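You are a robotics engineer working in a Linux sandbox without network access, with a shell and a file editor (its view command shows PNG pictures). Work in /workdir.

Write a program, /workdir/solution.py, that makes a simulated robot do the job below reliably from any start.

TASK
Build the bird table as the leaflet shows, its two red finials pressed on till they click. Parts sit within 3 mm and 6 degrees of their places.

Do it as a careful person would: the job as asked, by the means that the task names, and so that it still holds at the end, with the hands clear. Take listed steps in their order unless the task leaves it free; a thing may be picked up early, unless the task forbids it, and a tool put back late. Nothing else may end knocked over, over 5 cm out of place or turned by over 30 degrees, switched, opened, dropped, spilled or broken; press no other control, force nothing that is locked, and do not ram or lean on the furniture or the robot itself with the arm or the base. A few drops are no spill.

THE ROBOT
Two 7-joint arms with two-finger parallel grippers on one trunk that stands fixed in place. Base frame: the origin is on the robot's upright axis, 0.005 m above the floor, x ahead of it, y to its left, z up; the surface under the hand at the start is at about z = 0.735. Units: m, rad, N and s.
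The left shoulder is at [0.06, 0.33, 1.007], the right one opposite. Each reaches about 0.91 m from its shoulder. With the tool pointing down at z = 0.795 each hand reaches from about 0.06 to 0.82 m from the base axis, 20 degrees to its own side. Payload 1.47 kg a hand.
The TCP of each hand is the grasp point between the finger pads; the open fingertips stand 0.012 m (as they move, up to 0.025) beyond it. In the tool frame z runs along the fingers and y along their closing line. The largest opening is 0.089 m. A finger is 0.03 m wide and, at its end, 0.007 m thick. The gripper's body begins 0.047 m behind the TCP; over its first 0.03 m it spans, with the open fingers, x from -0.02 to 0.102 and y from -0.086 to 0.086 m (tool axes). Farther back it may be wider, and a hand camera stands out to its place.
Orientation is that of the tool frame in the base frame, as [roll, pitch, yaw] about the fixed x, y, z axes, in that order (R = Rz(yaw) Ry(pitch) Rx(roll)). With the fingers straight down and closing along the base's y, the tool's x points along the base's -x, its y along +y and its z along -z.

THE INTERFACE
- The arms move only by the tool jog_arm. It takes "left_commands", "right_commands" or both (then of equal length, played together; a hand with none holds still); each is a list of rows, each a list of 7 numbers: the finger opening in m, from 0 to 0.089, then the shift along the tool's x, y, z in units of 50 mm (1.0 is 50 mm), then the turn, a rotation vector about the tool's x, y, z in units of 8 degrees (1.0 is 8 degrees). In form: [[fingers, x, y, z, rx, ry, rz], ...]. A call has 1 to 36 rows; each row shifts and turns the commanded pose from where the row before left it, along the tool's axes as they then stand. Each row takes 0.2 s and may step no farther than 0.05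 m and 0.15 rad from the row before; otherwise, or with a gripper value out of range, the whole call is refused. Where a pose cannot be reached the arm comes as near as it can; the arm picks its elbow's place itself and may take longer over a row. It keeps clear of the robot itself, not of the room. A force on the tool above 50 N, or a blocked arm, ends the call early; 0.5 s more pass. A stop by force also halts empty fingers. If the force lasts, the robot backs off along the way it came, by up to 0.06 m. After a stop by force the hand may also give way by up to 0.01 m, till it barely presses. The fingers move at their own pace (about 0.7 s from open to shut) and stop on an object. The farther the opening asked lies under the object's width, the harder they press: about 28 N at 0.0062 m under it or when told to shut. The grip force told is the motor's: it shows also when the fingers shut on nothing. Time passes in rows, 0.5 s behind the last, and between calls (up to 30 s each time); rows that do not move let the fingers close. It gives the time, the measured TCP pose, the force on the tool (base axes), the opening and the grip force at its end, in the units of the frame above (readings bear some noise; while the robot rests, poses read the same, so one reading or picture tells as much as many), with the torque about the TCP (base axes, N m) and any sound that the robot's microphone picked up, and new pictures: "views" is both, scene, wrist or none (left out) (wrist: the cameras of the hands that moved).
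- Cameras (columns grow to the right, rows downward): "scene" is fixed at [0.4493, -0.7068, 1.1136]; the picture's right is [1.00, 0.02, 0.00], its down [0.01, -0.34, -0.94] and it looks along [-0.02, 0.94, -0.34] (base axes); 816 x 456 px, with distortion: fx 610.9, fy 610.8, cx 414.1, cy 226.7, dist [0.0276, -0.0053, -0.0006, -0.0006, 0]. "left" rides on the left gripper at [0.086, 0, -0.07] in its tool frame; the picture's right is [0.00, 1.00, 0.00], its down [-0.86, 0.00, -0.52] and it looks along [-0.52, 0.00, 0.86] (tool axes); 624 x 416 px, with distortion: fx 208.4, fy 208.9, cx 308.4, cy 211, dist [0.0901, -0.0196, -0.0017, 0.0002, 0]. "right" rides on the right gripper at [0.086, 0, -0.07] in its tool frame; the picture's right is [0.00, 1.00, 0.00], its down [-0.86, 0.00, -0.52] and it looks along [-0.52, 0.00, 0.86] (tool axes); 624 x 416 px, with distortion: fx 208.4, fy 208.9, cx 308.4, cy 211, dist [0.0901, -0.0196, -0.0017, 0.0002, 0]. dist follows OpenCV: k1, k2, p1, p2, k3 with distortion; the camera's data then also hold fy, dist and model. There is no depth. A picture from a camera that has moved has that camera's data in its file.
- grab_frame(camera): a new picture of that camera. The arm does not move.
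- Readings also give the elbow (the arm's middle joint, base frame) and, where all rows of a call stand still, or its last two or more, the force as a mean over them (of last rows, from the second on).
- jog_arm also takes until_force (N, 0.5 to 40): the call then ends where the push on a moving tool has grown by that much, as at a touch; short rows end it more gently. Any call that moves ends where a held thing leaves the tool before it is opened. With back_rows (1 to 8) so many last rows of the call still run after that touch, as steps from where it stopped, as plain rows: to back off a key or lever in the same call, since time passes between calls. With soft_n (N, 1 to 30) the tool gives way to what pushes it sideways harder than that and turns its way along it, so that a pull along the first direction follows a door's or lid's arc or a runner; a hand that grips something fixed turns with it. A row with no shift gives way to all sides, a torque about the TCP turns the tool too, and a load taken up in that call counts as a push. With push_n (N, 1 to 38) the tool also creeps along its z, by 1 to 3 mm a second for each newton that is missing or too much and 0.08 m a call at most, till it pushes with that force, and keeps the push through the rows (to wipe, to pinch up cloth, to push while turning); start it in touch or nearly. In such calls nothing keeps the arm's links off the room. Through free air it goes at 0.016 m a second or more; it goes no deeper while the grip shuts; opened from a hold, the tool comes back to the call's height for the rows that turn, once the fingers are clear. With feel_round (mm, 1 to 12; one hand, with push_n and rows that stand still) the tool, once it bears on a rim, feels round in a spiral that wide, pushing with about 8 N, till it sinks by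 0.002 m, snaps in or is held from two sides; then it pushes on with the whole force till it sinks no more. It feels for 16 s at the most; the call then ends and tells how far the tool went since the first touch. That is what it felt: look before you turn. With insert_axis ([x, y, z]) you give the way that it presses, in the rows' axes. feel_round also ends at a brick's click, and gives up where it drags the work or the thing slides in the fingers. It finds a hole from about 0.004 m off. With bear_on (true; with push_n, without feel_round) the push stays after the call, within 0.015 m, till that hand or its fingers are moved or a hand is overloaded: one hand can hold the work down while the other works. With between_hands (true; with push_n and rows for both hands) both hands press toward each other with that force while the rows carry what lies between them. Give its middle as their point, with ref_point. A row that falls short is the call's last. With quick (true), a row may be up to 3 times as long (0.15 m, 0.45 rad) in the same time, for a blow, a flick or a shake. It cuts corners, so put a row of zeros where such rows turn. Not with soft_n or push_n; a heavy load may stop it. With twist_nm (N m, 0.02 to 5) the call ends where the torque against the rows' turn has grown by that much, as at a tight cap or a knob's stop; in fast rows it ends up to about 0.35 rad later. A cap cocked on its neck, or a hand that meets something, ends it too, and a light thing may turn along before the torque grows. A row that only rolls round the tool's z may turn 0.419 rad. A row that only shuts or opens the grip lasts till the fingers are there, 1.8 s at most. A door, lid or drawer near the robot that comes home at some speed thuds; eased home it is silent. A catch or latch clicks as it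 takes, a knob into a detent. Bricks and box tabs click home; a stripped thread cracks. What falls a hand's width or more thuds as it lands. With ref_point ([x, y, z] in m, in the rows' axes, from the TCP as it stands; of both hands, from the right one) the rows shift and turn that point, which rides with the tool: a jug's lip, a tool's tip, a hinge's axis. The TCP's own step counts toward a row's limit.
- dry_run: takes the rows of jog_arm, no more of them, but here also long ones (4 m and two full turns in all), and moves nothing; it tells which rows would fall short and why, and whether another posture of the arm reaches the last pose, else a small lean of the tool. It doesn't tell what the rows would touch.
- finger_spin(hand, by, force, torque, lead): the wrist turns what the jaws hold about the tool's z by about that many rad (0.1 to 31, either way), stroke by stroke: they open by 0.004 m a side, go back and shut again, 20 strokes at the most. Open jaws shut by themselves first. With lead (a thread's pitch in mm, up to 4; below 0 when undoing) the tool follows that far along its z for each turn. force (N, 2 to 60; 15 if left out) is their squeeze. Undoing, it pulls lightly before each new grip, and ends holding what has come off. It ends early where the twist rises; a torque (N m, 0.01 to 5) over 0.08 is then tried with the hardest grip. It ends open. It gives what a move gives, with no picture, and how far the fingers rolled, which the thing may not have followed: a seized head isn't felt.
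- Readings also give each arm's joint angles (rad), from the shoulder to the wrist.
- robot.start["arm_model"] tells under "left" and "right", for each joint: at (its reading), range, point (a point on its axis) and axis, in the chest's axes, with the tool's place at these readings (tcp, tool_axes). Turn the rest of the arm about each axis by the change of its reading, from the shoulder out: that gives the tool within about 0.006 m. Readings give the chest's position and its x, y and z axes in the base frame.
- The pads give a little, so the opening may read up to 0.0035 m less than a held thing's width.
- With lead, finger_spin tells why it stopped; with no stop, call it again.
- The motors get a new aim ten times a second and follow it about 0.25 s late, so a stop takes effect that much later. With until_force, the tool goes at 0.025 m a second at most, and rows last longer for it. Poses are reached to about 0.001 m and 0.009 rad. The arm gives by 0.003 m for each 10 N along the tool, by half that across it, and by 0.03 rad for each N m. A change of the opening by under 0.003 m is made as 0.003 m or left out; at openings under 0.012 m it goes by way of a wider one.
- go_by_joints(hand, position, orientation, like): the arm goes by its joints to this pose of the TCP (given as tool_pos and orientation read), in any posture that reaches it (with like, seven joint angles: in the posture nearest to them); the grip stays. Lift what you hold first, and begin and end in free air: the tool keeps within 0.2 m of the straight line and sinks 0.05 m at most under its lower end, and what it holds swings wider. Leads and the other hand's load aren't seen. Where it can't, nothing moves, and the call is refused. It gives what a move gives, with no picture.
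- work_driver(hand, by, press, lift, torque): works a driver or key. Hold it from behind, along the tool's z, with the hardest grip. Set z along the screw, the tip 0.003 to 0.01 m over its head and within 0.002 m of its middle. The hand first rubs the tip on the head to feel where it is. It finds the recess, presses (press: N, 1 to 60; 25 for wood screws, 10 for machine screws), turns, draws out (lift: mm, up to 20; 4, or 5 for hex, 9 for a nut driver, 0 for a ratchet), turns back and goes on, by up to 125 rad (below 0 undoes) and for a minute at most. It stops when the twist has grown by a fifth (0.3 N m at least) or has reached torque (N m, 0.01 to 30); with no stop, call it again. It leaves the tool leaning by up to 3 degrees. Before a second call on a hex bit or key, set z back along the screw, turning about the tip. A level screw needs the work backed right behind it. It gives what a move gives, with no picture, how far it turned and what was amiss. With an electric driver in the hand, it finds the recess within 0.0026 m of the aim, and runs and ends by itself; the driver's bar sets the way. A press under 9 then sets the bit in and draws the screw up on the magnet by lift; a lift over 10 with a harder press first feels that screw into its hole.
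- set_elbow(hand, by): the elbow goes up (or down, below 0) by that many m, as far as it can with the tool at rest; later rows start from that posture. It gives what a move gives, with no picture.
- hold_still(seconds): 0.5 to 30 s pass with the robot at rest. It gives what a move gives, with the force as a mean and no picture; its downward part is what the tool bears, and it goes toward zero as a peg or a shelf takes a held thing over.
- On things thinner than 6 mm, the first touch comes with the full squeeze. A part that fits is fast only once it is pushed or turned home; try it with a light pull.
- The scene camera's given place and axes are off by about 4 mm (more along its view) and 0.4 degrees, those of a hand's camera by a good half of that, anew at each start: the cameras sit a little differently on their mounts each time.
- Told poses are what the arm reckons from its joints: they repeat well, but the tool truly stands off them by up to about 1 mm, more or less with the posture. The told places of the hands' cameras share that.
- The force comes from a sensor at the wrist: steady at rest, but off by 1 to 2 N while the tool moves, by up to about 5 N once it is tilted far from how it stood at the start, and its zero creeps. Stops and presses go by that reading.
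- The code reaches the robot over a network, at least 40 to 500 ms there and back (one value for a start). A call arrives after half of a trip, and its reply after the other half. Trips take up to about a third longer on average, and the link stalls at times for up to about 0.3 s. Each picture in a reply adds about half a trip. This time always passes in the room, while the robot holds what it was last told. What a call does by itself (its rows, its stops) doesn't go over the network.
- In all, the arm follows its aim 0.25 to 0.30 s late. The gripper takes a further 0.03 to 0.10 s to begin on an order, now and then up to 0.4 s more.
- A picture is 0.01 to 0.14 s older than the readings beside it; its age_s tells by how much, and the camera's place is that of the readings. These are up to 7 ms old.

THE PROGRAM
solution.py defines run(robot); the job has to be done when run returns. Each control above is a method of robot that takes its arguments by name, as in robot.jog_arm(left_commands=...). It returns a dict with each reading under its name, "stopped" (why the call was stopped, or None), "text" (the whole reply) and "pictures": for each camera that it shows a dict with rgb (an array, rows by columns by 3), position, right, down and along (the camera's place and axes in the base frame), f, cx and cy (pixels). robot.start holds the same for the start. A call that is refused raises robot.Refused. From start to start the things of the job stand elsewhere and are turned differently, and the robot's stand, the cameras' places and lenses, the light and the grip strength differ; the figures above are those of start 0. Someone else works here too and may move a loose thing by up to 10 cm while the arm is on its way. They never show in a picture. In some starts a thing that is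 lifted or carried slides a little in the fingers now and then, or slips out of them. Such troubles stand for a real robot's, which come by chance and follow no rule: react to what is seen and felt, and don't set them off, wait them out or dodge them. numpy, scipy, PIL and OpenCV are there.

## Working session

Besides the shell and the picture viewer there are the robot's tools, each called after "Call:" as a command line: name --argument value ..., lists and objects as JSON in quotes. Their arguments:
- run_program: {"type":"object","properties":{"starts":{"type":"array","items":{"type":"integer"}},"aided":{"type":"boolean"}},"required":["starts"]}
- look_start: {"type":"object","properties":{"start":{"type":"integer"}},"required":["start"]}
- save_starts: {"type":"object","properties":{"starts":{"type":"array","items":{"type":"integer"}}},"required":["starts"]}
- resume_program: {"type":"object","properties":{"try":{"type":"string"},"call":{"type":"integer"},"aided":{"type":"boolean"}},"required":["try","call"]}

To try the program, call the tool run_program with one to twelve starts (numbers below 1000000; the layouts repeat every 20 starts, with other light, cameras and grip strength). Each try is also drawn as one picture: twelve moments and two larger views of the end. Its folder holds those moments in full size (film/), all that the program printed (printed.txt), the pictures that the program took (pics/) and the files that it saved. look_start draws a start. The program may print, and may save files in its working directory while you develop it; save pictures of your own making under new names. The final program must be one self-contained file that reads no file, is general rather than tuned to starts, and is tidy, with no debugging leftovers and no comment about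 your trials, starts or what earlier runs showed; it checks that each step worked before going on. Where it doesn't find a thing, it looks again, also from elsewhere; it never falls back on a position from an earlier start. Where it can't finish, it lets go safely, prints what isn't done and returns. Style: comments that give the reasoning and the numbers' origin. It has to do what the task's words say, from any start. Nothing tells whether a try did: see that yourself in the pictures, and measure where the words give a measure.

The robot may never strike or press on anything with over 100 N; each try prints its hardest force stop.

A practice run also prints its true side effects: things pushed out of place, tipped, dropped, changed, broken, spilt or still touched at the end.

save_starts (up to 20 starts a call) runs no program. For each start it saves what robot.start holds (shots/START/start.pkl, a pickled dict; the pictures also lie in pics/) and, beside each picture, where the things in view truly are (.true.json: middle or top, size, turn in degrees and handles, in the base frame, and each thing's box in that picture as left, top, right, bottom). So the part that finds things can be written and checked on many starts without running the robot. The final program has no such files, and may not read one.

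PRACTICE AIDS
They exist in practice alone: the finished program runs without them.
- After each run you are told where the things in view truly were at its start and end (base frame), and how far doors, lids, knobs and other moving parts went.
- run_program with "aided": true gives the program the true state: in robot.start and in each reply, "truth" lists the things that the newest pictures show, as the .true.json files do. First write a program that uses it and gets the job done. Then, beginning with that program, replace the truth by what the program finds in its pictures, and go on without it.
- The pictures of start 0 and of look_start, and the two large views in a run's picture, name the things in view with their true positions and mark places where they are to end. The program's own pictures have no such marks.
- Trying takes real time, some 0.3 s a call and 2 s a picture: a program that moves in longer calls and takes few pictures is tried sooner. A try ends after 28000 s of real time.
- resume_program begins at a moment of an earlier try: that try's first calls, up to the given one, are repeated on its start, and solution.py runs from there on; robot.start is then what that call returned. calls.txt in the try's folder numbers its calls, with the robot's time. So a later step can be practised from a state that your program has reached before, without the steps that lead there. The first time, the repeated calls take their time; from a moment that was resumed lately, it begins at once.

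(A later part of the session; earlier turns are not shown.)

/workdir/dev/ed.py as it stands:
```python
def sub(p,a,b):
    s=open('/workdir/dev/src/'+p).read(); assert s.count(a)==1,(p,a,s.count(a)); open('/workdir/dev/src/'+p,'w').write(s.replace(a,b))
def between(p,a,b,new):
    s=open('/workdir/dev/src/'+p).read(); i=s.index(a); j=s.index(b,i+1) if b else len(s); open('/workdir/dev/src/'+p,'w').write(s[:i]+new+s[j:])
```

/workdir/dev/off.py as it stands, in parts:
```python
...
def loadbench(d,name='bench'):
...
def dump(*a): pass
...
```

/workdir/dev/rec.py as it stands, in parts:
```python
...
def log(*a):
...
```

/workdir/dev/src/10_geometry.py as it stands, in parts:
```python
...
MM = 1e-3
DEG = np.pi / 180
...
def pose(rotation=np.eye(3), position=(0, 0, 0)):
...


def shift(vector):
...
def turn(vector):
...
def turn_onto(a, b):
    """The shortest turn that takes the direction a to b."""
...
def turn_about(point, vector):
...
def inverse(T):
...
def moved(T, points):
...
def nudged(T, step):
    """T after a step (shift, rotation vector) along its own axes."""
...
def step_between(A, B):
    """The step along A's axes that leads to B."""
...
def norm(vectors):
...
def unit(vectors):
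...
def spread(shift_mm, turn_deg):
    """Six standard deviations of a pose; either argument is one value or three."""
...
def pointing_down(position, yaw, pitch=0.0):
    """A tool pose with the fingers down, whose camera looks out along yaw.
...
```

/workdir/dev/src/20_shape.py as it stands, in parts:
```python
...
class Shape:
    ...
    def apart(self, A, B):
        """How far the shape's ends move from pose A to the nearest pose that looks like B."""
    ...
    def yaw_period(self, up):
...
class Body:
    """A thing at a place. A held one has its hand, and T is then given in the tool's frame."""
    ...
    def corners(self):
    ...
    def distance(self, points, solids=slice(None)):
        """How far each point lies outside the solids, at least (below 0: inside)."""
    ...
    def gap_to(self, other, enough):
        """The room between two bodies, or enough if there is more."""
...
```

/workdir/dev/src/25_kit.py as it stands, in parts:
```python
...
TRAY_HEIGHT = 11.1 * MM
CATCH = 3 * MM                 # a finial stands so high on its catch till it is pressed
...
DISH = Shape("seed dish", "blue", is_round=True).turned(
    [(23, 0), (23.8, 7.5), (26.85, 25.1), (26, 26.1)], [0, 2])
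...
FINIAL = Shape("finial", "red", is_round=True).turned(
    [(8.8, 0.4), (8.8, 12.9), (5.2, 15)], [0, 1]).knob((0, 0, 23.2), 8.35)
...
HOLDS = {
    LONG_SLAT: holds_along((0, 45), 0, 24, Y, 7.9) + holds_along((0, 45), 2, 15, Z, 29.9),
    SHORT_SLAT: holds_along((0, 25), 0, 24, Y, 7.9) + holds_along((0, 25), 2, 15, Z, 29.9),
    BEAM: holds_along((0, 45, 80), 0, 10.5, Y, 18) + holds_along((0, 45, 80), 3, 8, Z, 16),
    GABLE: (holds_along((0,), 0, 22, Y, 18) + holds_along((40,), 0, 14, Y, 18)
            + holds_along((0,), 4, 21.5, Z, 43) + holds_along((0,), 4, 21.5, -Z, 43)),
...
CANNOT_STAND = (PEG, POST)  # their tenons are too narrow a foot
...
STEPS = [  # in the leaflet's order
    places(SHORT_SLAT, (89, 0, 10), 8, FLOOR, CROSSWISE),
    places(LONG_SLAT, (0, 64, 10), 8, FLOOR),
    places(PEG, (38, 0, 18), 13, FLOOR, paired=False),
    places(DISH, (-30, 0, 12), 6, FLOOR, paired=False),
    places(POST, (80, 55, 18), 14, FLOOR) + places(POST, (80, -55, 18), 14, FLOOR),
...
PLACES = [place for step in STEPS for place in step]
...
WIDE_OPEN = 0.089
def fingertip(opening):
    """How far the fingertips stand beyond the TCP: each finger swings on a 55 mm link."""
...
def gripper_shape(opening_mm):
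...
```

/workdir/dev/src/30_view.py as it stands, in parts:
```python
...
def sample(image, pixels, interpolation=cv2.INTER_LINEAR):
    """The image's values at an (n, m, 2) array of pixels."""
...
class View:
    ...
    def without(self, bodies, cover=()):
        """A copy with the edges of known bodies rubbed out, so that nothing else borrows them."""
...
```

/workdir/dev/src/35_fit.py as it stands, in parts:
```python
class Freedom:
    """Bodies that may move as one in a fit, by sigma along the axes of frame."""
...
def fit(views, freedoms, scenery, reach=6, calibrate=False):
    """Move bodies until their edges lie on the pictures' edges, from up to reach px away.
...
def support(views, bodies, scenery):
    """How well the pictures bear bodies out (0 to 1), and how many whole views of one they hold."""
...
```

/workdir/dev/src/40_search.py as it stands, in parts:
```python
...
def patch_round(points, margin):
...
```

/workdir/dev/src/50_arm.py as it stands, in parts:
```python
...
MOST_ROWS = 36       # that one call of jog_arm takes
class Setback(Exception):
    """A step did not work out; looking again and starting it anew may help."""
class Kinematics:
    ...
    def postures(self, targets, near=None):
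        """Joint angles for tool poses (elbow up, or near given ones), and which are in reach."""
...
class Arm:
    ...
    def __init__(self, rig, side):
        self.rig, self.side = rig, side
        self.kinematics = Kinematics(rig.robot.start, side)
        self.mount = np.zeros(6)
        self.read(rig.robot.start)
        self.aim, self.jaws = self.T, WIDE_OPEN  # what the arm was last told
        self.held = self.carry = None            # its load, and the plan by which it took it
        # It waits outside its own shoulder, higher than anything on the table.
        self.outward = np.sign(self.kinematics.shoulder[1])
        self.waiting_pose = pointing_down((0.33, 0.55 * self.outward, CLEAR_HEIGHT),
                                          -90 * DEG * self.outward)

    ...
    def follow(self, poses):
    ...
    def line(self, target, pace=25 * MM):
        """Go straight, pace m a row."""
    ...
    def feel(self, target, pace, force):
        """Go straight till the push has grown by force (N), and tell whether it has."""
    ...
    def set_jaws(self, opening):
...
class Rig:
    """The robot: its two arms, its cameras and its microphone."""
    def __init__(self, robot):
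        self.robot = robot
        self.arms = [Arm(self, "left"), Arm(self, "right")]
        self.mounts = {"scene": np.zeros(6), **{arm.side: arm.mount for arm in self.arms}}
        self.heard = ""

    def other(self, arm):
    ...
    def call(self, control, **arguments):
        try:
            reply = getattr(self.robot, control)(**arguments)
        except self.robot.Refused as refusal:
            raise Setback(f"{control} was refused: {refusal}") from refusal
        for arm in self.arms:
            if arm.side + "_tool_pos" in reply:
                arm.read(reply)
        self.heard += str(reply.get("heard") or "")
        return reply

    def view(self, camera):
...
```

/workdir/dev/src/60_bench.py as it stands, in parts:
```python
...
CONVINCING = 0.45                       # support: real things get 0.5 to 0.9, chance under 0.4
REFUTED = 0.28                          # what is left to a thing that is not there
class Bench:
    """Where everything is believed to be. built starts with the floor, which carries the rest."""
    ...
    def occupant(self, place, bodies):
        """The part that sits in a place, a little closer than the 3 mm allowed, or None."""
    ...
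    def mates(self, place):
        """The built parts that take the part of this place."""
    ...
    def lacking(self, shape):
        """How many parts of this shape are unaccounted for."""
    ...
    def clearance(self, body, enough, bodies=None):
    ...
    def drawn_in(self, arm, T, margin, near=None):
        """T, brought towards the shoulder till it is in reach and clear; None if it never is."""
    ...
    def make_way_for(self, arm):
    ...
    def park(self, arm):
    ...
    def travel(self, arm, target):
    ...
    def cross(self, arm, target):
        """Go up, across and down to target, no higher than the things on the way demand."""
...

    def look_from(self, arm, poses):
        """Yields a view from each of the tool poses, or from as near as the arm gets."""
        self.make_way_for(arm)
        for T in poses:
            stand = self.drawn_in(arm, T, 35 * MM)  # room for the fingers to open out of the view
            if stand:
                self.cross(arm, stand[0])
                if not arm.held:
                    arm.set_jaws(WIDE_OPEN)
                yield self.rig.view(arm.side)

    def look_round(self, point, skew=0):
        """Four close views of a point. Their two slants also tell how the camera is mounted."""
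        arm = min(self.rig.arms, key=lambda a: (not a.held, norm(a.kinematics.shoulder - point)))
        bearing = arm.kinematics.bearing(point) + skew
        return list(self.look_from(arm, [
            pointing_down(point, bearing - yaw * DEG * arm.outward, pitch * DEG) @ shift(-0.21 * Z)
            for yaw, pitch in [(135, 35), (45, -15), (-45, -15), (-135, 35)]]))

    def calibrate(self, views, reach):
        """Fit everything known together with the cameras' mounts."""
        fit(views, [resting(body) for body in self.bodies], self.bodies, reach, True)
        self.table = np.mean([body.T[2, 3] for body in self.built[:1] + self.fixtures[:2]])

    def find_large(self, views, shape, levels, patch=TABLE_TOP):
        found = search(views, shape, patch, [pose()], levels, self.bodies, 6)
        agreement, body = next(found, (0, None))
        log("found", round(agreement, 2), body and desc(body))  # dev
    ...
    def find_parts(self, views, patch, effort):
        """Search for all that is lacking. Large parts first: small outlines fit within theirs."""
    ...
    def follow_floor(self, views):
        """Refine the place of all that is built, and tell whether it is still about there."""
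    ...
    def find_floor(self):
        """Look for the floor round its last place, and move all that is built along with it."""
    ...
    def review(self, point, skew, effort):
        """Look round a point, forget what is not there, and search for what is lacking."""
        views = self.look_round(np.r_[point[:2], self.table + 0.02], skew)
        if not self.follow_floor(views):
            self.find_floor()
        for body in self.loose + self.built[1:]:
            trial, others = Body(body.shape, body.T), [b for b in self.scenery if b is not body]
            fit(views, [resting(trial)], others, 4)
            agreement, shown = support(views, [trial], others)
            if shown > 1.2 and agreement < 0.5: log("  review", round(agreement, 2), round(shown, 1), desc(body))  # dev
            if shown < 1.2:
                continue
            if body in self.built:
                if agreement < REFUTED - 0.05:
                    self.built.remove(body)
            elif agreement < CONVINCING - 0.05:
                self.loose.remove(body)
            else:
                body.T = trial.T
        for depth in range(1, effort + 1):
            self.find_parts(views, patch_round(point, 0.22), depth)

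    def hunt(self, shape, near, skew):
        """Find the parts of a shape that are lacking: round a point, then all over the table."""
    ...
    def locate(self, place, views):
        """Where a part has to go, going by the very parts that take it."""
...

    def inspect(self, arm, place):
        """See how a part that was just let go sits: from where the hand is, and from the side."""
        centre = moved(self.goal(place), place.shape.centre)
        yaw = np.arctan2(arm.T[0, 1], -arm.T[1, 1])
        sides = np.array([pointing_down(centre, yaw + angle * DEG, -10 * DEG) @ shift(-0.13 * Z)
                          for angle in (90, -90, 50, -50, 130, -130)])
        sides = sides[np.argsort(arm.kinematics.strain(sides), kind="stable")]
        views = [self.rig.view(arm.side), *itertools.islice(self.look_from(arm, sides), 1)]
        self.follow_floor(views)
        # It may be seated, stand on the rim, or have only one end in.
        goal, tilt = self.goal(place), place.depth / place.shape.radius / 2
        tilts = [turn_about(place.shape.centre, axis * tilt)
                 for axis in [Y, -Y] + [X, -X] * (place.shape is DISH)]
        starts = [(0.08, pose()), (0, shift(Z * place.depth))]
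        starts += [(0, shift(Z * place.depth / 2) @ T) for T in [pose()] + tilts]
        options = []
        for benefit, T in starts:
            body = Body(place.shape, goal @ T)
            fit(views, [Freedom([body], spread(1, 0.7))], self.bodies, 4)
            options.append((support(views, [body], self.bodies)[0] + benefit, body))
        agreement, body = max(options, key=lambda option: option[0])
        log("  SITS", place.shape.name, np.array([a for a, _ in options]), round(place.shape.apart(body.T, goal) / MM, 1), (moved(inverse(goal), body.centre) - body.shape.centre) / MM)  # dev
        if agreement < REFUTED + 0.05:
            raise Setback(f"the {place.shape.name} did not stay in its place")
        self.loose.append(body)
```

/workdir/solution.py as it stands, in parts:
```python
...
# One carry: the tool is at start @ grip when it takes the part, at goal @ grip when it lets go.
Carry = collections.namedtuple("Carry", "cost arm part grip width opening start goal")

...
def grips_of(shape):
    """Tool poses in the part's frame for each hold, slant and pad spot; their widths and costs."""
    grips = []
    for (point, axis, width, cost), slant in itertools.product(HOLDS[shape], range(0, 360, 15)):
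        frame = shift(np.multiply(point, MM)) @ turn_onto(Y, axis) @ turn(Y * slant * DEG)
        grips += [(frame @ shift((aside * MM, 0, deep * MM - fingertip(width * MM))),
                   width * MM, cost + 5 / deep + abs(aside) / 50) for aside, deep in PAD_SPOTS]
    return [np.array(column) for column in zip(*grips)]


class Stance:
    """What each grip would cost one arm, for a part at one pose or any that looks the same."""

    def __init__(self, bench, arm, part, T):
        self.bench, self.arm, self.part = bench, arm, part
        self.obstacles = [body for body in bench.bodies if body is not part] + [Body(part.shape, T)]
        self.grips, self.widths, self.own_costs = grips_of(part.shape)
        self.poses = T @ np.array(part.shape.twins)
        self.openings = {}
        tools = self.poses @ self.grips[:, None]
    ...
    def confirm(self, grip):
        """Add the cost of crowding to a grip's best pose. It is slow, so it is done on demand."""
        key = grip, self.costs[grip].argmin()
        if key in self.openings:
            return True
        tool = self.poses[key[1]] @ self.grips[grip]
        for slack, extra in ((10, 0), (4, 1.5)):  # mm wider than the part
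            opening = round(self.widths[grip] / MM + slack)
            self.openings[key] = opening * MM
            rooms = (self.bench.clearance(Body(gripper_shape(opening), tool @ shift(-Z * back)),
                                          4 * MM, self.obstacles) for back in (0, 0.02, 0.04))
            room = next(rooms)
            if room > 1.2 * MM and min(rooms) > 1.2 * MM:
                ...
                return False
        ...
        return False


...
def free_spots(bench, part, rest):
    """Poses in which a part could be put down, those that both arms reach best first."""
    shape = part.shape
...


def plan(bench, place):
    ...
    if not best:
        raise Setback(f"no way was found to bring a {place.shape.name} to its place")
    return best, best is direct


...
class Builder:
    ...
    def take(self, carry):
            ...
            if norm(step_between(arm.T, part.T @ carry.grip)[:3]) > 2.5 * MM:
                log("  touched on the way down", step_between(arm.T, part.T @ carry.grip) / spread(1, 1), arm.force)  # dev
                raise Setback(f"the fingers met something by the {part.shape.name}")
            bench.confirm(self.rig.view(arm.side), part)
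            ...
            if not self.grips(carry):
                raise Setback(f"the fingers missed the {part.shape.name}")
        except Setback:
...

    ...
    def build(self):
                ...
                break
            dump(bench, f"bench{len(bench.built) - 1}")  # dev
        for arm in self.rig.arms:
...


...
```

```bash
cd /workdir/dev/src; cat > 70_plan.py <<'EOF'
# ----------------------------------------------------------------------------
# Choosing hands and grips
# ----------------------------------------------------------------------------

# Where a hold's point may lie on the 30 mm pad: so far off its middle, and from its tip.
# The spots near the corners let a slanted hand take a low part.
PAD_SPOTS = [(0, 12), (0, 8), (0, 5.5), (0, 3.5)] + [
    (side * aside, deep) for side in (-1, 1)
    for aside, deep in [(7, 8), (9.5, 5.5), (7, 3.5), (9.5, 4), (11.5, 3.5)]]
MOST_LEAN = 62 * DEG  # beyond it the wrist would be on the table
HOVER = 0.055         # the fingers wait so far back, which clears even a post's tenon
RELAY_COST, HANDOVER_COST = 2.0, 5.0  # on a scale where a hand that leans 30 degrees costs 1

# One carry: the tool is at start @ grip when it takes the part, at goal @ grip when it lets go.
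Carry = collections.namedtuple("Carry", "cost arm part grip width opening start goal")
# One carry, or two that meet in the air; a final route ends in the bird table.
Route = collections.namedtuple("Route", "cost carries final")


def cheapest(options):
    return min(filter(None, options), key=lambda option: option.cost, default=None)


def way_out(T):
    """The direction in which a part leaves its seat: its own z, unless it lies on its side."""
    return T[:3, 2] * np.sign(T[2, 2]) if abs(T[2, 2]) > 0.8 else Z


def lean_cost(tools):
    lean = np.arccos(np.clip(-tools[..., 2, 2], -1, 1))
    return np.where(lean < MOST_LEAN, (lean / (30 * DEG)) ** 2, np.inf)


def approach(tool, opening):
    """The open gripper at a tool pose and on its way there."""
    shape = gripper_shape(round(opening / MM))
    return [Body(shape, tool @ shift(-Z * back)) for back in (0, 0.02, 0.04)]


@functools.lru_cache(maxsize=None)
def grips_of(shape):
    """Tool poses in the part's frame for each hold, slant and pad spot; their widths and costs."""
    grips = []
    for (point, axis, width, cost), slant in itertools.product(HOLDS[shape], range(0, 360, 15)):
        frame = shift(np.multiply(point, MM)) @ turn_onto(Y, axis) @ turn(Y * slant * DEG)
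        grips += [(frame @ shift((aside * MM, 0, deep * MM - fingertip(width * MM))),
                   width * MM, cost + 5 / deep + abs(aside) / 50) for aside, deep in PAD_SPOTS]
    return [np.array(column) for column in zip(*grips)]


class Stance:
    """What each grip would cost one arm, for a part at one pose or any that looks the same."""

    def __init__(self, bench, arm, part, T):
        if part.shape.is_round:  # its holds close along y, so that is made level
            T = T @ turn(Z * np.arctan2(T[2, 1], T[2, 0]))
        self.bench, self.arm, self.part = bench, arm, part
        self.obstacles = [body for body in bench.bodies if body is not part] + [Body(part.shape, T)]
        self.grips, self.widths, self.own_costs = grips_of(part.shape)
        self.poses = T @ np.array(part.shape.twins)
        self.openings = {}
        tools = self.poses @ self.grips[:, None]
        self.costs = lean_cost(tools)
        underside = self.obstacles[-1].corners[:, 2].min()
        for width in set(self.widths):  # no bit of the hand may be as low as that
            these = (self.widths == width)[:, None] & (self.costs < np.inf)
            heights = tools[these, 2, :3] @ gripper_shape(round(width / MM)).corners.T
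            room = heights.min(1) + tools[these, 2, 3] - underside
            self.costs[these] += np.where(room > 1.2 * MM, 0, np.inf)
        # The pad spots lie so close together that the first one tells the reach for all.
        asked = self.costs.reshape(-1, len(PAD_SPOTS), len(self.poses)).min(1) < np.inf
        strain = np.zeros(asked.shape)
        if asked.any():
            strain[asked] = arm.kinematics.strain(shift(Z * 0.015) @ tools[::len(PAD_SPOTS)][asked])
        self.costs += np.repeat(strain, len(PAD_SPOTS), 0)
        for failed in arm.failures:  # within 2 cm and 25 degrees of a pose that did not work out
            self.costs += 0.4 * ((norm(tools[..., :3, 3] - failed[:3, 3]) < 0.02)
                                 & ((tools[..., :3, :3] * failed[:3, :3]).sum((-1, -2)) > 2.8))

    def confirm(self, grip):
        """Add the cost of crowding to a grip's best pose. It is slow, so it is done on demand."""
        key = grip, self.costs[grip].argmin()
        if key in self.openings:
            return True
        T = self.poses[key[1]]
        tool, cost = T @ self.grips[grip], np.inf
        for slack, extra in ((10 * MM, 0), (4 * MM, 1.5)):
            self.openings[key] = self.widths[grip] + slack
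            rooms = (self.bench.clearance(body, 4 * MM, self.obstacles)
                     for body in approach(tool, self.openings[key]))
            room = next(rooms)
            if room > 1.2 * MM and min(rooms) > 1.2 * MM:
                cost = extra + (4 - room / MM) / 4
                break
        beyond = np.array([tool @ shift(-Z * HOVER), shift(way_out(T) * 0.04) @ tool])
        if cost < np.inf and not self.arm.kinematics.postures(beyond)[1].all():
            cost = np.inf
        self.costs[key] += cost
        return False


def best_carry(start, goal, whim=0):
    """The cheapest grip that suits two stances, or None. whim is added to the grips' costs."""
    while True:
        costs = start.costs.min(1) + goal.costs.min(1) + start.own_costs
        grip = (costs + whim).argmin()
        if costs[grip] == np.inf:
            return None
        if start.confirm(grip) and goal.confirm(grip):
            first, last = start.costs[grip].argmin(), goal.costs[grip].argmin()
            opening = min(start.openings[grip, first], goal.openings[grip, last])
            return Carry(costs[grip], start.arm, start.part, start.grips[grip], start.widths[grip],
                         opening, start.poses[first], goal.poses[last])


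def meeting_pose(bench, give, take, twin):
    """(cost, pose) of a part in the air at which both hands have their grips, or None."""
    grips = give.grip, twin @ take.grip
    giving, taking = approach(grips[0], give.opening), approach(grips[1], take.opening)
    pairs = [(giving[0], body) for body in taking] + [(taking[0], body) for body in giving]
    if any(one.gap_to(other, 5 * MM) < 5 * MM for one, other in pairs):
        return None
    # The line between the wrists runs across the robot, so each arm keeps to its own side.
    across = unit((grips[1] - grips[0])[:3, 2]) * give.arm.outward
    facing = turn_onto(across, Y) @ shift(-give.part.shape.centre)
    poses = np.array([shift((0.48, y, bench.table + height)) @ turn(Z * yaw * DEG)
                      @ turn(Y * pitch * DEG) @ facing
                      for y in (-0.12, 0.12) for height in (0.15, 0.22, 0.3)
                      for yaw in (-30, 0, 30) for pitch in range(0, 360, 30)])
    poses = poses[np.maximum(*((poses @ grip)[:, 2, 2] for grip in grips)) < 0.1]
    costs = 5 * (poses[:, 2, 3] - bench.table)  # the lower, the less harm in a fall
    for carry, grip in zip((give, take), grips):
        costs += carry.arm.kinematics.strain(poses @ grip) + 1 + (poses @ grip)[:, 2, 2]
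    bodies = giving + taking + [Body(give.part.shape, pose())]
    return next(((costs[i], poses[i]) for i in np.argsort(costs) if costs[i] < np.inf and all(
        bench.clearance(Body(body.shape, poses[i] @ body.T), 0.03) >= 0.03 for body in bodies)), None)


def best_handover(start, goal):
    """Two carries that pass a part from hand to hand, which can turn it any way up; or None."""
    # There are millions of pairs of grips, so a sample is drawn that favours the cheap ones.
    dice, twins = np.random.default_rng(0), start.part.shape.twins
    samples, routes = [], []
    for _ in range(150):
        give, take = (best_carry(stance, stance, -dice.gumbel(size=len(stance.grips)))
                      for stance in (start, goal))
        if not (give and take):
            return None
        samples.append((give.cost / 2 + take.cost, give, take, twins[dice.integers(len(twins))]))
    for cost, give, take, twin in sorted(samples, key=lambda sample: sample[0]):
        meeting = len(routes) < 4 and meeting_pose(start.bench, give, take, twin)
        if meeting:
            carries = [give._replace(goal=meeting[1]), take._replace(start=meeting[1] @ twin)]
            routes.append(Route(cost + meeting[0] / 3, carries, False))
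    return cheapest(routes)


def free_spots(bench, part, rest):
    """Poses in which a part could be put down, those that both arms reach best first."""
    shape = part.shape
    others = [body for body in bench.bodies if body is not part]
    # The table's own edges are not known, but it does extend between the things on it.
    walls = ConvexHull(np.vstack([body.corners[:, :2] for body in bench.fixtures])).equations
    grid = np.mgrid[0.36:0.75:0.03, -0.3:0.6:0.03].reshape(2, -1).T
    reach = np.max([norm(grid - arm.kinematics.shoulder[:2]) for arm in bench.rig.arms], 0)
    lying = rest @ shift(-shape.centre)
    lying[2, 3] -= moved(lying, shape.skin)[:, 2].min()
    yaws = np.arange(0, max(shape.yaw_period(rest[2, :3]) - 0.1, 0.1), 30 * DEG)
    for spot, yaw in itertools.product(grid[np.argsort(reach)], yaws):
        body = Body(shape, shift(np.r_[spot, bench.table]) @ turn(Z * yaw) @ lying)
        feet = np.c_[body.corners[:, :2], np.full(len(shape.corners), bench.table + 5 * MM)]
        if any(tray.distance(feet).max() < -4 * MM for tray in bench.fixtures[:2]):
            body.T[2, 3] += TRAY_HEIGHT
        # Raised a little, it must be as far from all else as from what it would stand on.
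        if (feet[:, :2] @ walls[:, :2].T + walls[:, 2]).max() < -0.02 and all(
                bench.clearance(Body(shape, shift(Z * rise) @ body.T), rise, others) > rise - 2 * MM
                for rise in (4 * MM, 20 * MM)):
            yield body.T


def stopovers(bench, part):
    """Yields both arms' stances at free spots: with the part upright, then lying as it does."""
    shape = part.shape
    rests = [rest for rest in shape.rests if shape not in CANNOT_STAND or abs(rest[2, 2]) < 0.9]
    ups = part.T[2, :3] @ np.array(shape.twins)[:, :3, :3]
    for i in sorted({0, np.argmax([max(ups @ rest[2, :3]) for rest in rests])}):
        for T in itertools.islice(free_spots(bench, part, rests[i]), 24):
            yield [Stance(bench, arm, part, T) for arm in bench.rig.arms]


def best_route(bench, parts, goal):
    """The first leg of the best way to bring one of the parts to a goal, or None.

    If no hand can both take a part and set it in with ease, the part is put down where, and
    turned how, a second carry becomes easy. Where one hand cannot do that, two do.
    """
    arms = bench.rig.arms
    starts = {part: [Stance(bench, arm, part, part.T) for arm in arms] for part in parts}
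    goals = {part: [Stance(bench, arm, part, goal) for arm in arms] for part in parts}
    direct = cheapest(cheapest(map(best_carry, starts[part], goals[part])) for part in parts)
    routes = [direct and Route(direct.cost, [direct], True)]
    if direct and direct.cost < 2 * RELAY_COST:
        return routes[0]
    easiest = cheapest(best_carry(start, start) for part in parts for start in starts[part])
    if not easiest:
        return None
    starts, goals = starts[easiest.part], goals[easiest.part]
    onwards = [[], []]  # for each arm: (cost from there on, stance) of spots that it can serve
    for stops in stopovers(bench, easiest.part):
        second = cheapest(map(best_carry, stops, goals))
        for start, stop, onward in zip(starts, stops, onwards) if second else []:
            first = best_carry(start, stop)
            if first:  # a put-down needs little accuracy, so an awkward one counts less
                routes.append(Route(first.cost / 3 + second.cost + RELAY_COST, [first], False))
            elif not onward and best_carry(stop, stop):
                onward.append((second.cost + RELAY_COST, stop))
    for start, last, onward in zip(starts[::-1], goals, onwards):
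        for further, end in [(0, last)] + onward:
            if not any(route and route.cost < further + HANDOVER_COST + 1 for route in routes):
                route = best_handover(start, end)
                routes.append(route and Route(route.cost + further + HANDOVER_COST, route.carries,
                                              end is last))
    return cheapest(routes)


def make_room(bench, parts):
    """A route that takes the first of the parts that can be moved to a free spot, or None."""
    for part in parts:
        starts = [Stance(bench, arm, part, part.T) for arm in bench.rig.arms]
        for stops in stopovers(bench, part) if cheapest(map(best_carry, starts, starts)) else []:
            carry = cheapest(map(best_carry, starts, stops))
            if carry and part.shape.apart(carry.start, carry.goal) > 0.03:
                return Route(carry.cost, [carry], False)
    return None


def plan(bench, place):
    """The next route towards filling a place."""
    def near(bodies, margin):
        return [other for other in bench.loose if other not in bodies
                and any(body.gap_to(other, margin) < margin for body in bodies)]

    goal = bench.goal(place)
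    room = [Body(place.shape, goal @ shift(Z * rise)) for rise in (0, place.depth)]
    in_the_way = near(room, 4 * MM)
    parts = [body for body in in_the_way or bench.loose if body.shape is place.shape]
    route = ((len(in_the_way) < 2 and best_route(bench, parts, goal))
             or make_room(bench, in_the_way + near(parts + room, 15 * MM) + parts))
    if not route:
        raise Setback(f"no way was found to bring a {place.shape.name} to its place")
    return route


EOF
cat > 80_build.py <<'EOF'
# ----------------------------------------------------------------------------
# Handling the parts
# ----------------------------------------------------------------------------

GENTLE = 3.0       # N; just above the force sensor's error in motion
SEATED = 1.5 * MM  # the height at which a seated part is felt scatters by about 1 mm
GOLDEN_ANGLE = 137.5 * DEG


def take(bench, carry):
    """Grip a part and lift it, from the table or out of the other hand."""
    arm, part, giver = carry.arm, carry.part, bench.rig.other(carry.arm)
    part.T, views = carry.start, []
    if giver.held:
        bench.travel(giver, giver.carry.goal @ inverse(giver.held.T))
        look_at_load(bench, giver, [])
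        part.T = giver.T @ giver.held.T @ inverse(giver.carry.goal) @ carry.start

    def sight():
        views.append(bench.rig.view(arm.side))
        if giver.held:
            fit(views, [Freedom([part], spread(1.5, 0.7))], [], 6)
            log("  in the air", support(views, [part], []), step_between(carry.start, part.T) / spread(1, 1))  # dev
        else:
            bench.confirm(views, part)
        return part.T @ carry.grip

    arm.set_jaws(carry.opening)
    hover = part.T @ carry.grip @ shift(-Z * HOVER)
    bench.travel(arm, hover)
    tool = sight()
    try:
        arm.line(tool @ shift(-Z * (HOVER - 0.01)))
        if arm.feel(tool, 4 * MM, GENTLE):
            log("  touched on the way down", step_between(arm.T, tool) / spread(1, 1), arm.force)  # dev
            if norm(step_between(arm.T, tool)[:3]) > 2.5 * MM:
                raise Setback(f"the fingers met something by the {part.shape.name}")
            arm.line(shift(Z * 0.7 * MM) @ arm.aim)  # so that they close without scraping
        tool = sight()
        arm.set_jaws(carry.width - 8 * MM)
        log("  gripped", round((arm.opening - carry.width) / MM, 1), step_between(arm.T, tool) / spread(1, 1), arm.force)  # dev
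        if not arm.grips(carry.width):
            raise Setback(f"the fingers missed the {part.shape.name}")
    except Setback:
        arm.set_jaws(carry.opening)
        arm.line(hover)
        raise
    # Closing has centred the part between the pads and squared it up with them.
    left_over = step_between(arm.T, tool) * (1, 0, 1, 0, 1, 0)
    arm.held = Body(part.shape, nudged(pose(), left_over) @ inverse(carry.grip), arm)
    arm.carry = carry
    if giver.held:
        let_go(giver)
    else:
        bench.loose.remove(part)
        arm.line(shift(way_out(part.T) * 0.03) @ arm.aim, 10 * MM)


def look_at_load(bench, arm, views, proof=0.2):
    """Add a picture to views, and find from them all how the part sits in the fingers.

    Little of it shows, so a slide is believed only if it fits better by proof.
    """
    views.append(bench.rig.view(arm.side))
    plain = [view.without(bench.bodies, [arm.held]) for view in views]
    pads = shift(Z * (fingertip(arm.carry.width) - 8 * MM))

    def fitted(step, doubt, reach):
        body = Body(arm.held.shape, nudged(pads, step) @ inverse(pads) @ arm.held.T, arm)
        fit(plain, [Freedom([body], doubt, pads)], [], reach)
        return support(plain, [body], [])[0], body.T

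    steady = fitted(np.zeros(6), spread((0.2, 0.3, 0.02), 0.3), 3)
    slides = [sign * np.eye(6)[i] * spread(4, 6) for i in (0, 2, 4) for sign in (-1, 1)]
    slid = max((fitted(step, spread((3, 0.3, 3), (0.3, 5, 0.3)), 6) for step in slides),
               key=lambda option: option[0])
    rel = lambda T: step_between(pads, T @ inverse(arm.held.T) @ pads) / spread(1, 1)  # dev
    log("  in hand", round(steady[0], 2), rel(steady[1]), "loose", round(slid[0], 2), rel(slid[1]), "SLID" * bool(slid[0] > steady[0] + proof))  # dev
    arm.held.T = slid[1] if slid[0] > steady[0] + proof else steady[1]


def let_go(arm):
    arm.held = None
    arm.set_jaws(arm.carry.opening)
    arm.line(arm.aim @ shift(-Z * HOVER), 12 * MM)


def put_down(bench, arm, T):
    bench.travel(arm, shift(Z * 0.025) @ T @ inverse(arm.held.T))
    look_at_load(bench, arm, [])
    tool = T @ inverse(arm.held.T)
    if not arm.feel(shift(Z * 7 * MM) @ tool, 4 * MM, GENTLE):
        arm.feel(shift(-Z * 0.015) @ tool, 1 * MM, GENTLE)
    log("  put down", (arm.T - tool)[:3, 3] / MM)  # dev
    bench.loose.append(Body(arm.held.shape, T))
    let_go(arm)


def free_hand(bench, arm):
    """Put down what the hand still holds, on the first free spot that suits its grip."""
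    if arm.held and not arm.grips(arm.carry.width):
        arm.held = None
    if not arm.held:
        return
    shape, grip = arm.held.shape, inverse(arm.held.T)
    rest = min(shape.rests, key=lambda rest: lean_cost(rest @ np.array(shape.twins) @ grip).min())
    for T in itertools.islice(free_spots(bench, arm.held, rest), 60):
        poses = T @ np.array(shape.twins)
        costs = lean_cost(poses @ grip) + arm.kinematics.strain(shift(Z * 0.03) @ poses @ grip)
        T = poses[costs.argmin()]
        if costs.min() < np.inf and all(bench.clearance(body, MM) >= MM
                                        for body in approach(T @ grip, arm.carry.opening)):
            break
    else:
        T = arm.carry.start
    put_down(bench, arm, T)


class Insertion:
    """Setting the held part into its place.

    The fits are as close as the arm's own scatter, about 0.4 mm, so a part may land on a rim.
    It is then wiggled, and failing that lifted a little and tapped down at spots round about.
    """

    ROUNDS, TAPS = 4, 10

    def __init__(self, bench, arm, place):
        self.bench, self.arm, self.place = bench, arm, place
        self.goal = bench.goal(place)
        self.twin = inverse(self.goal) @ arm.carry.goal

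    def tool_at(self, height, aside=pose()):
        return self.goal @ shift(Z * height) @ aside @ self.twin @ inverse(self.arm.held.T)

    @property
    def height(self):
        """How far the part stands over its seat."""
        return (inverse(self.goal) @ self.arm.T @ self.arm.held.T @ inverse(self.twin))[2, 3]

    def shifted(self, vector):
        """The tool's aim, shifted along the axes of the place."""
        return shift(self.goal[:3, :3] @ vector) @ self.arm.aim

    def line_up(self, proof):
        """Look at the part and its place together, on the way down to just over it."""
        bench, arm, hover, views = self.bench, self.arm, self.place.depth + 0.025, []
        bench.travel(arm, self.tool_at(hover))
        look_at_load(bench, arm, views, 1)
        if not bench.follow_floor(views):
            bench.find_floor()
            self.goal, views = bench.goal(self.place), []
            bench.travel(arm, self.tool_at(hover))
        self.goal = bench.goal(self.place)
        arm.line(self.tool_at(self.place.depth + 7 * MM), 10 * MM)
        look_at_load(bench, arm, views, proof)
        bench.follow_floor(views[-1:])
        self.goal = bench.locate(self.place, views)

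    def lower(self):
        """Go down till the part bears on something, and tell whether that is its seat."""
        for force in (GENTLE, 2 * GENTLE):
            if not self.arm.feel(self.shifted(-Z * (self.height + 0.01)), 1 * MM, force):
                raise Setback(f"the {self.place.shape.name} finds nothing to sit on")
            log("  down", force, (inverse(self.goal) @ self.arm.T @ self.arm.held.T @ inverse(self.twin))[:3, 3] / MM, self.arm.force)  # dev
            if self.height < SEATED + CATCH * (self.place.shape is FINIAL):
                return True
        return False

    def wiggle(self):
        """Rub round in a spiral and back, aiming 2.5 mm too low, which presses with 4 N."""
        rows = np.arange(MOST_ROWS)
        radii = np.interp(rows, (0, 28, rows[-1]), (0, 1.4 * MM, 0))
        sunk = np.interp(rows, (-1, 3), (0, 2.5 * MM))
        path = np.c_[radii * np.cos(0.8 * rows), radii * np.sin(0.8 * rows), -sunk]
        log("  wiggle")  # dev
        self.arm.follow([self.shifted(vector) for vector in path])

    def spot(self, tap, pitch):
        """Taps lie on a sunflower spiral, narrow along the closing line where the camera is sure."""
        across = unit((inverse(self.goal) @ self.arm.T)[:3, 1] * (1, 1, 0))
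        angle = tap * GOLDEN_ANGLE
        way = np.cos(angle) * np.cross(across, Z) + 0.6 * np.sin(angle) * across
        return shift(pitch * np.sqrt(tap) * way) @ turn(Z * 0.25 * DEG * np.sin(1.7 * tap))

    def tap_round(self, pitch):
        # Nothing but the seat stops a part this low, though it may have slid in the fingers.
        engaged = min(self.place.depth / 2, 4.5 * MM)
        for tap in range(self.TAPS):
            over = self.height + 2.5 * MM if tap else self.place.depth + 4 * MM
            self.arm.follow([self.shifted(Z * (over - self.height)),
                             self.tool_at(over, self.spot(tap, pitch))])
            seated = self.lower()
            if not seated and (tap % 4 == 1 or self.height < engaged):
                self.wiggle()
                seated = self.lower() or self.height < engaged
            if seated:
                log("  TAPS", self.place.shape.name, tap + 1, round(self.height / MM, 1))  # dev
                return True
        return False

    def run(self):
        for round_ in range(self.ROUNDS):
            self.line_up(0.08 if round_ else 0.2)
            seated = False
            try:
                seated = self.tap_round((0.5 + 0.2 * round_) * MM * (-1) ** round_)
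            finally:
                if not seated:
                    rise = self.place.depth + 0.025 - self.height
                    self.arm.line(self.shifted(Z * rise), 4 * MM)
            if seated:
                return
        raise Setback(f"the {self.place.shape.name} does not go in")


def press_home(bench, T):
    """Press on the ball of the finial at T with shut fingertips, ever harder, till it clicks."""
    rig, (centre, radius) = bench.rig, FINIAL.knobs[0]
    tools = np.array([pointing_down(moved(T, centre), yaw * DEG, pitch * DEG)
                      @ shift(-Z * (radius + fingertip(0)))
                      for pitch in range(-30, 31, 10) for yaw in range(0, 360, 20)])
    free = [bench.clearance(Body(gripper_shape(0), shift(Z * 0.02) @ tool), 0.012) >= 0.012
            for tool in tools]
    costs = np.array([np.where(free, 6 * lean_cost(tools), np.inf) + 0.2 * len(arm.failures)
                      + arm.kinematics.strain(shift(Z * 0.015) @ tools) for arm in rig.arms])
    hand, best = np.unravel_index(costs.argmin(), costs.shape)
    arm, tool = rig.arms[hand], tools[best]
    if costs[hand, best] == np.inf:
        raise Setback("no hand can press on the finial")
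    arm.set_jaws(0)
    bench.travel(arm, shift(Z * 0.025) @ tool)
    arm.line(shift(Z * 7 * MM) @ tool)
    for force in (GENTLE, 10, 16, 22, 28, 34, 40):  # push fits take up to 35 N
        bears = arm.feel(shift(-Z * 0.028) @ tool, 1.5 * MM, force)
        log("  press", force, round((arm.T[2, 3] - tool[2, 3]) / MM, 1), arm.force, rig.clicked)  # dev
        if rig.clicked or not bears:
            break
    arm.line(shift(Z * 0.035) @ tool)
    if not rig.clicked:
        raise Setback("the finial does not click")


# ----------------------------------------------------------------------------
# The job
# ----------------------------------------------------------------------------

class Builder:
    TURNS = 20  # for one place; a carry takes one, and a setback a second for looking again

    def __init__(self, robot):
        self.rig = Rig(robot)
        self.bench = Bench(self.rig)
        self.order = PLACES
        self.carries = []  # those under way

    def vacant(self):
        built = self.bench.built
        return [place for place in self.order if not (built and self.bench.occupant(place, built))]

    def survey(self):
        """Find everything, from other sides if need be. A part or two can be hunted for later."""
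        bench = self.bench
        for skew in (0, 20, -20, 40):
            try:
                bench.survey(skew * DEG)
            except Setback as setback:
                print(f"Looking again: {setback}.")
                log("SETBACK", setback)  # dev
                continue
            if len(bench.loose) >= len(PLACES) - 2 - abs(skew) / 10:
                # Within a step the far places come first, so the hand need not reach over parts.
                self.order = [place for step in STEPS
                              for place in sorted(step, key=lambda place: -bench.goal(place)[0, 3])]
                return
        raise Setback("the kit was not found")

    def advance(self, place):
        """Do the next thing towards filling a place."""
        bench, self.carries = self.bench, []
        part = bench.occupant(place, bench.loose)
        if not part:
            route = plan(bench, place)
            log("PLAN", place.shape.name, route.final, round(route.cost, 1), *[(c.arm.side, [int(np.degrees(np.arccos(np.clip(-(T @ c.grip)[2, 2], -1, 1)))) for T in (c.start, c.goal)], (c.grip[:3, 3] / MM).round().tolist()) for c in route.carries])  # dev
            self.carries, last = route.carries, route.carries[-1]
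            for carry in route.carries:
                take(bench, carry)
            if not route.final:
                put_down(bench, last.arm, last.goal)
                return
            self.rig.clicked = False
            Insertion(bench, last.arm, place).run()
            let_go(last.arm)
            if place.shape is FINIAL and self.rig.clicked:
                bench.loose.append(Body(FINIAL, bench.goal(place)))
            else:
                bench.inspect(last.arm, place)
            return
        if place.shape is FINIAL and not self.rig.clicked:
            press_home(bench, bench.goal(place))
        self.rig.clicked = False
        bench.loose.remove(part)
        bench.built.append(Body(place.shape, bench.goal(place)))
        for arm in self.rig.arms:
            arm.failures.clear()
        dump(bench, f"bench{len(bench.built) - 1}")  # dev

    def regroup(self, place, skew):
        """After a setback: free the hands, and see how things stand where it happened."""
        bench = self.bench
        parts = [body for body in bench.loose if body.shape is place.shape]
        spot = (bench.built[:1] + parts)[-1].centre
        for carry in self.carries[::-1]:
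            carry.arm.failures += [carry.start @ carry.grip, carry.goal @ carry.grip]
            spot = moved(carry.arm.T, Z * HOVER)
        self.carries = []
        for arm in self.rig.arms:
            free_hand(bench, arm)
        bench.review(spot, skew, 1)
        bench.hunt(place.shape, spot, skew + 40 * DEG)
        dump(bench, f"regroup{_REC.n}")  # dev

    def build(self):
        if not self.bench.built:  # dev
            self.survey()
        dump(self.bench, "bench")  # dev
        turns, trouble = collections.Counter(), None
        while self.vacant():
            place = self.vacant()[0]
            turns[id(place)] += 1
            if turns[id(place)] > self.TURNS:
                dump(self.bench, "stuck")  # dev
                raise trouble or Setback(f"the {place.shape.name} would not go into its place")
            try:
                if trouble:
                    self.regroup(place, 25 * DEG * np.sin(turns[id(place)] - 2))
                else:
                    self.advance(place)
                trouble = None
            except Setback as setback:
                print(f"Looking again: {setback}.")
                log("SETBACK", setback)  # dev
                trouble = Setback(setback)

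    def stand_back(self):
        """Put down whatever is still held, and take the hands away."""
        for arm in sorted(self.rig.arms, key=lambda arm: not arm.held):
            try:
                free_hand(self.bench, arm)
                self.bench.park(arm)
            except Setback as setback:
                print(f"The {arm.side} hand stays where it is: {setback}.")


def run(robot):
    builder = Builder(robot)
    try:
        builder.build()
        print("The bird table is built, and both finials have clicked.")
    except Setback as setback:
        left = collections.Counter(place.shape.name for place in builder.vacant())
        print(f"Stopped, as {setback}. Not done:",
              ", ".join(f"{count} x {name}" for name, count in left.items()))
    finally:
        builder.stand_back()
EOF
cd ..; python - <<'EOF'
from ed import *
sub('50_arm.py','''        self.held = self.carry = None            # its load, and the plan by which it took it
''','''        self.held = self.carry = None            # its load, and the plan by which it took it
        self.failures = []                       # tool poses of carries that went wrong
''')
sub('50_arm.py','''        self.heard = ""
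''','''        self.clicked = False
''')
sub('50_arm.py','''        self.heard += str(reply.get("heard") or "")
''','''        self.clicked |= any(sound in str(reply.get("heard")) for sound in ("click", "snap"))
''')
EOF
grep -rh HEARD ../runs/*/log.txt | sed 's/.*HEARD//' | sort | uniq -c
```

```text
      2  thud
```

```bash
cd /workdir/dev; python - <<'EOF'
from ed import *
sub('80_build.py','''                raise trouble or Setback(f"the {place.shape.name} would not go into its place")''','''                raise Setback(f"the {place.shape.name} could not be brought into its place")''')
sub('80_build.py','''turns, trouble = collections.Counter(), None''','''turns, troubled = collections.Counter(), False''')
sub('80_build.py','''                if trouble:
''','''                if troubled:
''')
sub('80_build.py','''                trouble = None
''','''                troubled = False
''')
sub('80_build.py','''trouble = Setback(setback)''','''troubled = True''')
between('60_bench.py','    def look_from','    def calibrate','''    def look_from(self, arm, poses):
        """Yields a view from each of the tool poses, or from as near as the arm gets."""
        self.make_way_for(arm)
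        for T in poses:
            stand = self.drawn_in(arm, T, 35 * MM)  # room for the fingers to open out of the view
            if not stand:
                continue
            try:
                self.cross(arm, stand[0])
            except Setback:
                if arm.held:
                    raise
                continue
            if not arm.held:
                arm.set_jaws(WIDE_OPEN)
            yield self.rig.view(arm.side)

    def look_round(self, point, skew=0):
        """Four close views of a point. Their two slants also tell how the camera is mounted."""
        arm = min(self.rig.arms, key=lambda a: (not a.held, norm(a.kinematics.shoulder - point)))
        bearing = arm.kinematics.bearing(point) + skew
        views = list(self.look_from(arm, [
            pointing_down(point, bearing - yaw * DEG * arm.outward, pitch * DEG) @ shift(-0.21 * Z)
            for yaw, pitch in [(135, 35), (45, -15), (-45, -15), (-135, 35)]]))
        return views or [self.rig.view(arm.side)]

''')
between('60_bench.py','        for depth in range(1, effort + 1):','    def confirm','''        for place in PLACES:  # a part may have dropped into its place, or onto it
            if self.lacking(place.shape) and self.mates(place):
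                agreement, shown, body = self.seating(views, place)
                if agreement > CONVINCING and shown > 0.4 and not any(map(body.overlaps, self.bodies)):
                    self.loose.append(body)
        self.find_parts(views, patch_round(point, 0.22), effort)

    def hunt(self, shape, near, skew):
        """Find the parts of a shape that are lacking: round a point, then all over the table."""
        spots = [np.array([x, y]) for x in (0.38, 0.66) for y in np.arange(-0.4, 0.7, 0.26)]
        spots = sorted(spots + [near[:2]], key=lambda spot: norm(spot - near[:2]))
        for some, effort in itertools.product((spots[:4], spots[4:]), (1, 2)):
            for spot in some:
                if self.lacking(shape):
                    self.review(spot, skew * effort, effort)

''')
between('60_bench.py','    def inspect',None,'''    def seating(self, views, place):
        """The likeliest way in which a part sits at a place: its support, views of it, and it."""
        # It may be seated, stand on the rim or on a ledge, or have only one end in.
        shape, goal = place.shape, self.goal(place)
        starts = [(0.08, pose())]
        for rise in {place.depth, 6 * MM}:
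            starts.append((0, shift(Z * rise)))
            for axis in [Y, -Y] + [X, -X] * (shape is DISH):
                tilt = turn_about(shape.centre, axis * rise / shape.radius / 1.8)
                starts.append((0, shift(Z * rise / 2) @ tilt))
        options = []
        for benefit, T in starts:
            body = Body(shape, goal @ T)
            fit(views, [Freedom([body], spread(1, 0.7))], self.bodies, 4)
            options.append((benefit, *support(views, [body], self.bodies), body))
        best = max(options, key=lambda option: option[0] + option[1])
        log("  SITS", shape.name, np.array([o[1] for o in options]), round(best[2], 1), round(shape.apart(best[3].T, goal) / MM, 1), (moved(inverse(goal), best[3].centre) - shape.centre) / MM)  # dev
        return best[1:]

    def inspect(self, arm, place):
        """See how a part that was just let go sits: from where the hand is, and from the side."""
        centre = moved(self.goal(place), place.shape.centre)
        yaw = np.arctan2(arm.T[0, 1], -arm.T[1, 1])
        sides = np.array([pointing_down(centre, yaw + angle * DEG, -10 * DEG) @ shift(-0.13 * Z)
                          for angle in (90, -90, 50, -50, 130, -130)])
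        sides = sides[np.argsort(arm.kinematics.strain(sides), kind="stable")]
        views = [self.rig.view(arm.side), *itertools.islice(self.look_from(arm, sides), 1)]
        self.follow_floor(views)
        log("  built", np.array([support(views, [b], self.bodies) for b in self.built]).T.round(1).tolist())  # dev
        agreement, _, body = self.seating(views, place)
        if agreement < REFUTED + 0.05:
            raise Setback(f"the {place.shape.name} did not stay in its place")
        self.loose.append(body)


''')
EOF
cat > t9.py <<'EOF'
# offline plan test: t9.py run[:dump]...
import os; os.environ['OPENBLAS_NUM_THREADS']='1'
from off import *
def show(r): return ' '.join(f"{c.arm.side[0]}{[int(np.degrees(np.arccos(np.clip(-(T@c.grip)[2,2],-1,1)))) for T in(c.start,c.goal)]}" for c in r.carries)+f" {r.cost:.1f}"+('' if r.final else ' RELAY')
def planall(b,quiet=True,limit=99):
    for step in STEPS:
        for pl in sorted(step,key=lambda p:-b.goal(p)[0,3]):
            if b.occupant(pl,b.built): continue
            limit-=1
            if limit<0: return
            for i in range(4):
                t=time.time()
                try: r=plan(b,pl)
                except Setback as e: print('FAIL',e); break
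                c=r.carries[-1]
                if not quiet or r.cost>2.5 or not r.final or i: print(c.part.shape.name,show(r),f'{time.time()-t:.0f}s',end=' | ',flush=True)
                c.part.T=c.goal
                if r.final: b.loose.remove(c.part); b.built.append(c.part); break
if __name__=='__main__':
  for d in sys.argv[1:]:
    b=loadbench(*d.split(':')); print('==',d,len(b.loose)); planall(b); print()
  print(rss())
EOF
(python t9.py 012_start{60,62,63,64,65,66} 008_start3{3,5,7} > ../tmp/o1 2>&1 & python t9.py 012_start{67,68,69,70,71,72} 008_start3{8,9} 009_start41 > ../tmp/o2 2>&1; wait); cat ../tmp/o1 ../tmp/o2
```

```text
Still running in the background as job /tmp/bash_jobs.1000/01cfa2ed8051 (pid 9235).
```

```bash
cd /workdir; cat tmp/o1; echo; cat tmp/o2
```

```text
== 012_start60 19
FAIL no way was found to bring a post to its place
roof panel l[14, 13] 2.6 0s | finial r[48, 45] 6.5 RELAY 120s | finial l[0, 0] 1.4 4s | 
== 012_start62 20
roof panel l[14, 12] 3.2 1s | finial r[0, 0] 3.9 RELAY 105s | finial l[0, 0] 1.4 3s | 
== 012_start63 20
finial r[48, 45] 6.5 RELAY 103s | finial l[0, 0] 1.5 4s | 
== 012_start64 20
wall plate l[30, 29] 4.0 3s | roof panel l[14, 12] 3.0 1s | ridge cap l[28, 29] 5.5 RELAY 6s | ridge cap l[0, 0] 1.1 0s | finial r[48, 45] 7.6 RELAY 78s | finial l[15, 14] 2.5 4s | 
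== 012_start67 20
roof panel l[14, 12] 2.6 1s | roof panel l[14, 13] 2.6 0s | FAIL no way was found to bring a finial to its place

== 012_start68 19
FAIL no way was found to bring a post to its place
roof panel l[30, 1] 5.5 3s | ridge cap l[15, 14] 3.0 0s | finial r[29, 29] 4.0 1s | FAIL no way was found to bring a finial to its place

== 012_start69 20
roof panel l[29, 2] 3.5 0s | finial r[15, 15] 2.9 3s | 
== 012_start70 20
apple peg r[30, 30] 3.4 2s | ridge beam l[14, 15] 3.4 0s | roof panel l[14, 12] 2.6 1s | finial l[48, 45] 6.8 RELAY 70s | finial l[0, 0] 1.8 2s | finial r[11, 52] l[52, 0] 10.6 61s | 
== 012_start71 19
FAIL no way was found to bring a post to its place
roof panel l[29, 2] 6.2 8s | finial r[3, 3] 11.8 RELAY 80s | finial l[48, 45] 6.5 RELAY 103s | finial l[0, 0] 1.4 4s | finial r[15, 46] l[46, 0] 10.3 110s | 
== 012_start72 20
roof panel l[14, 12] 3.0 0s | roof panel l[14, 13] 2.6 0s | 
```

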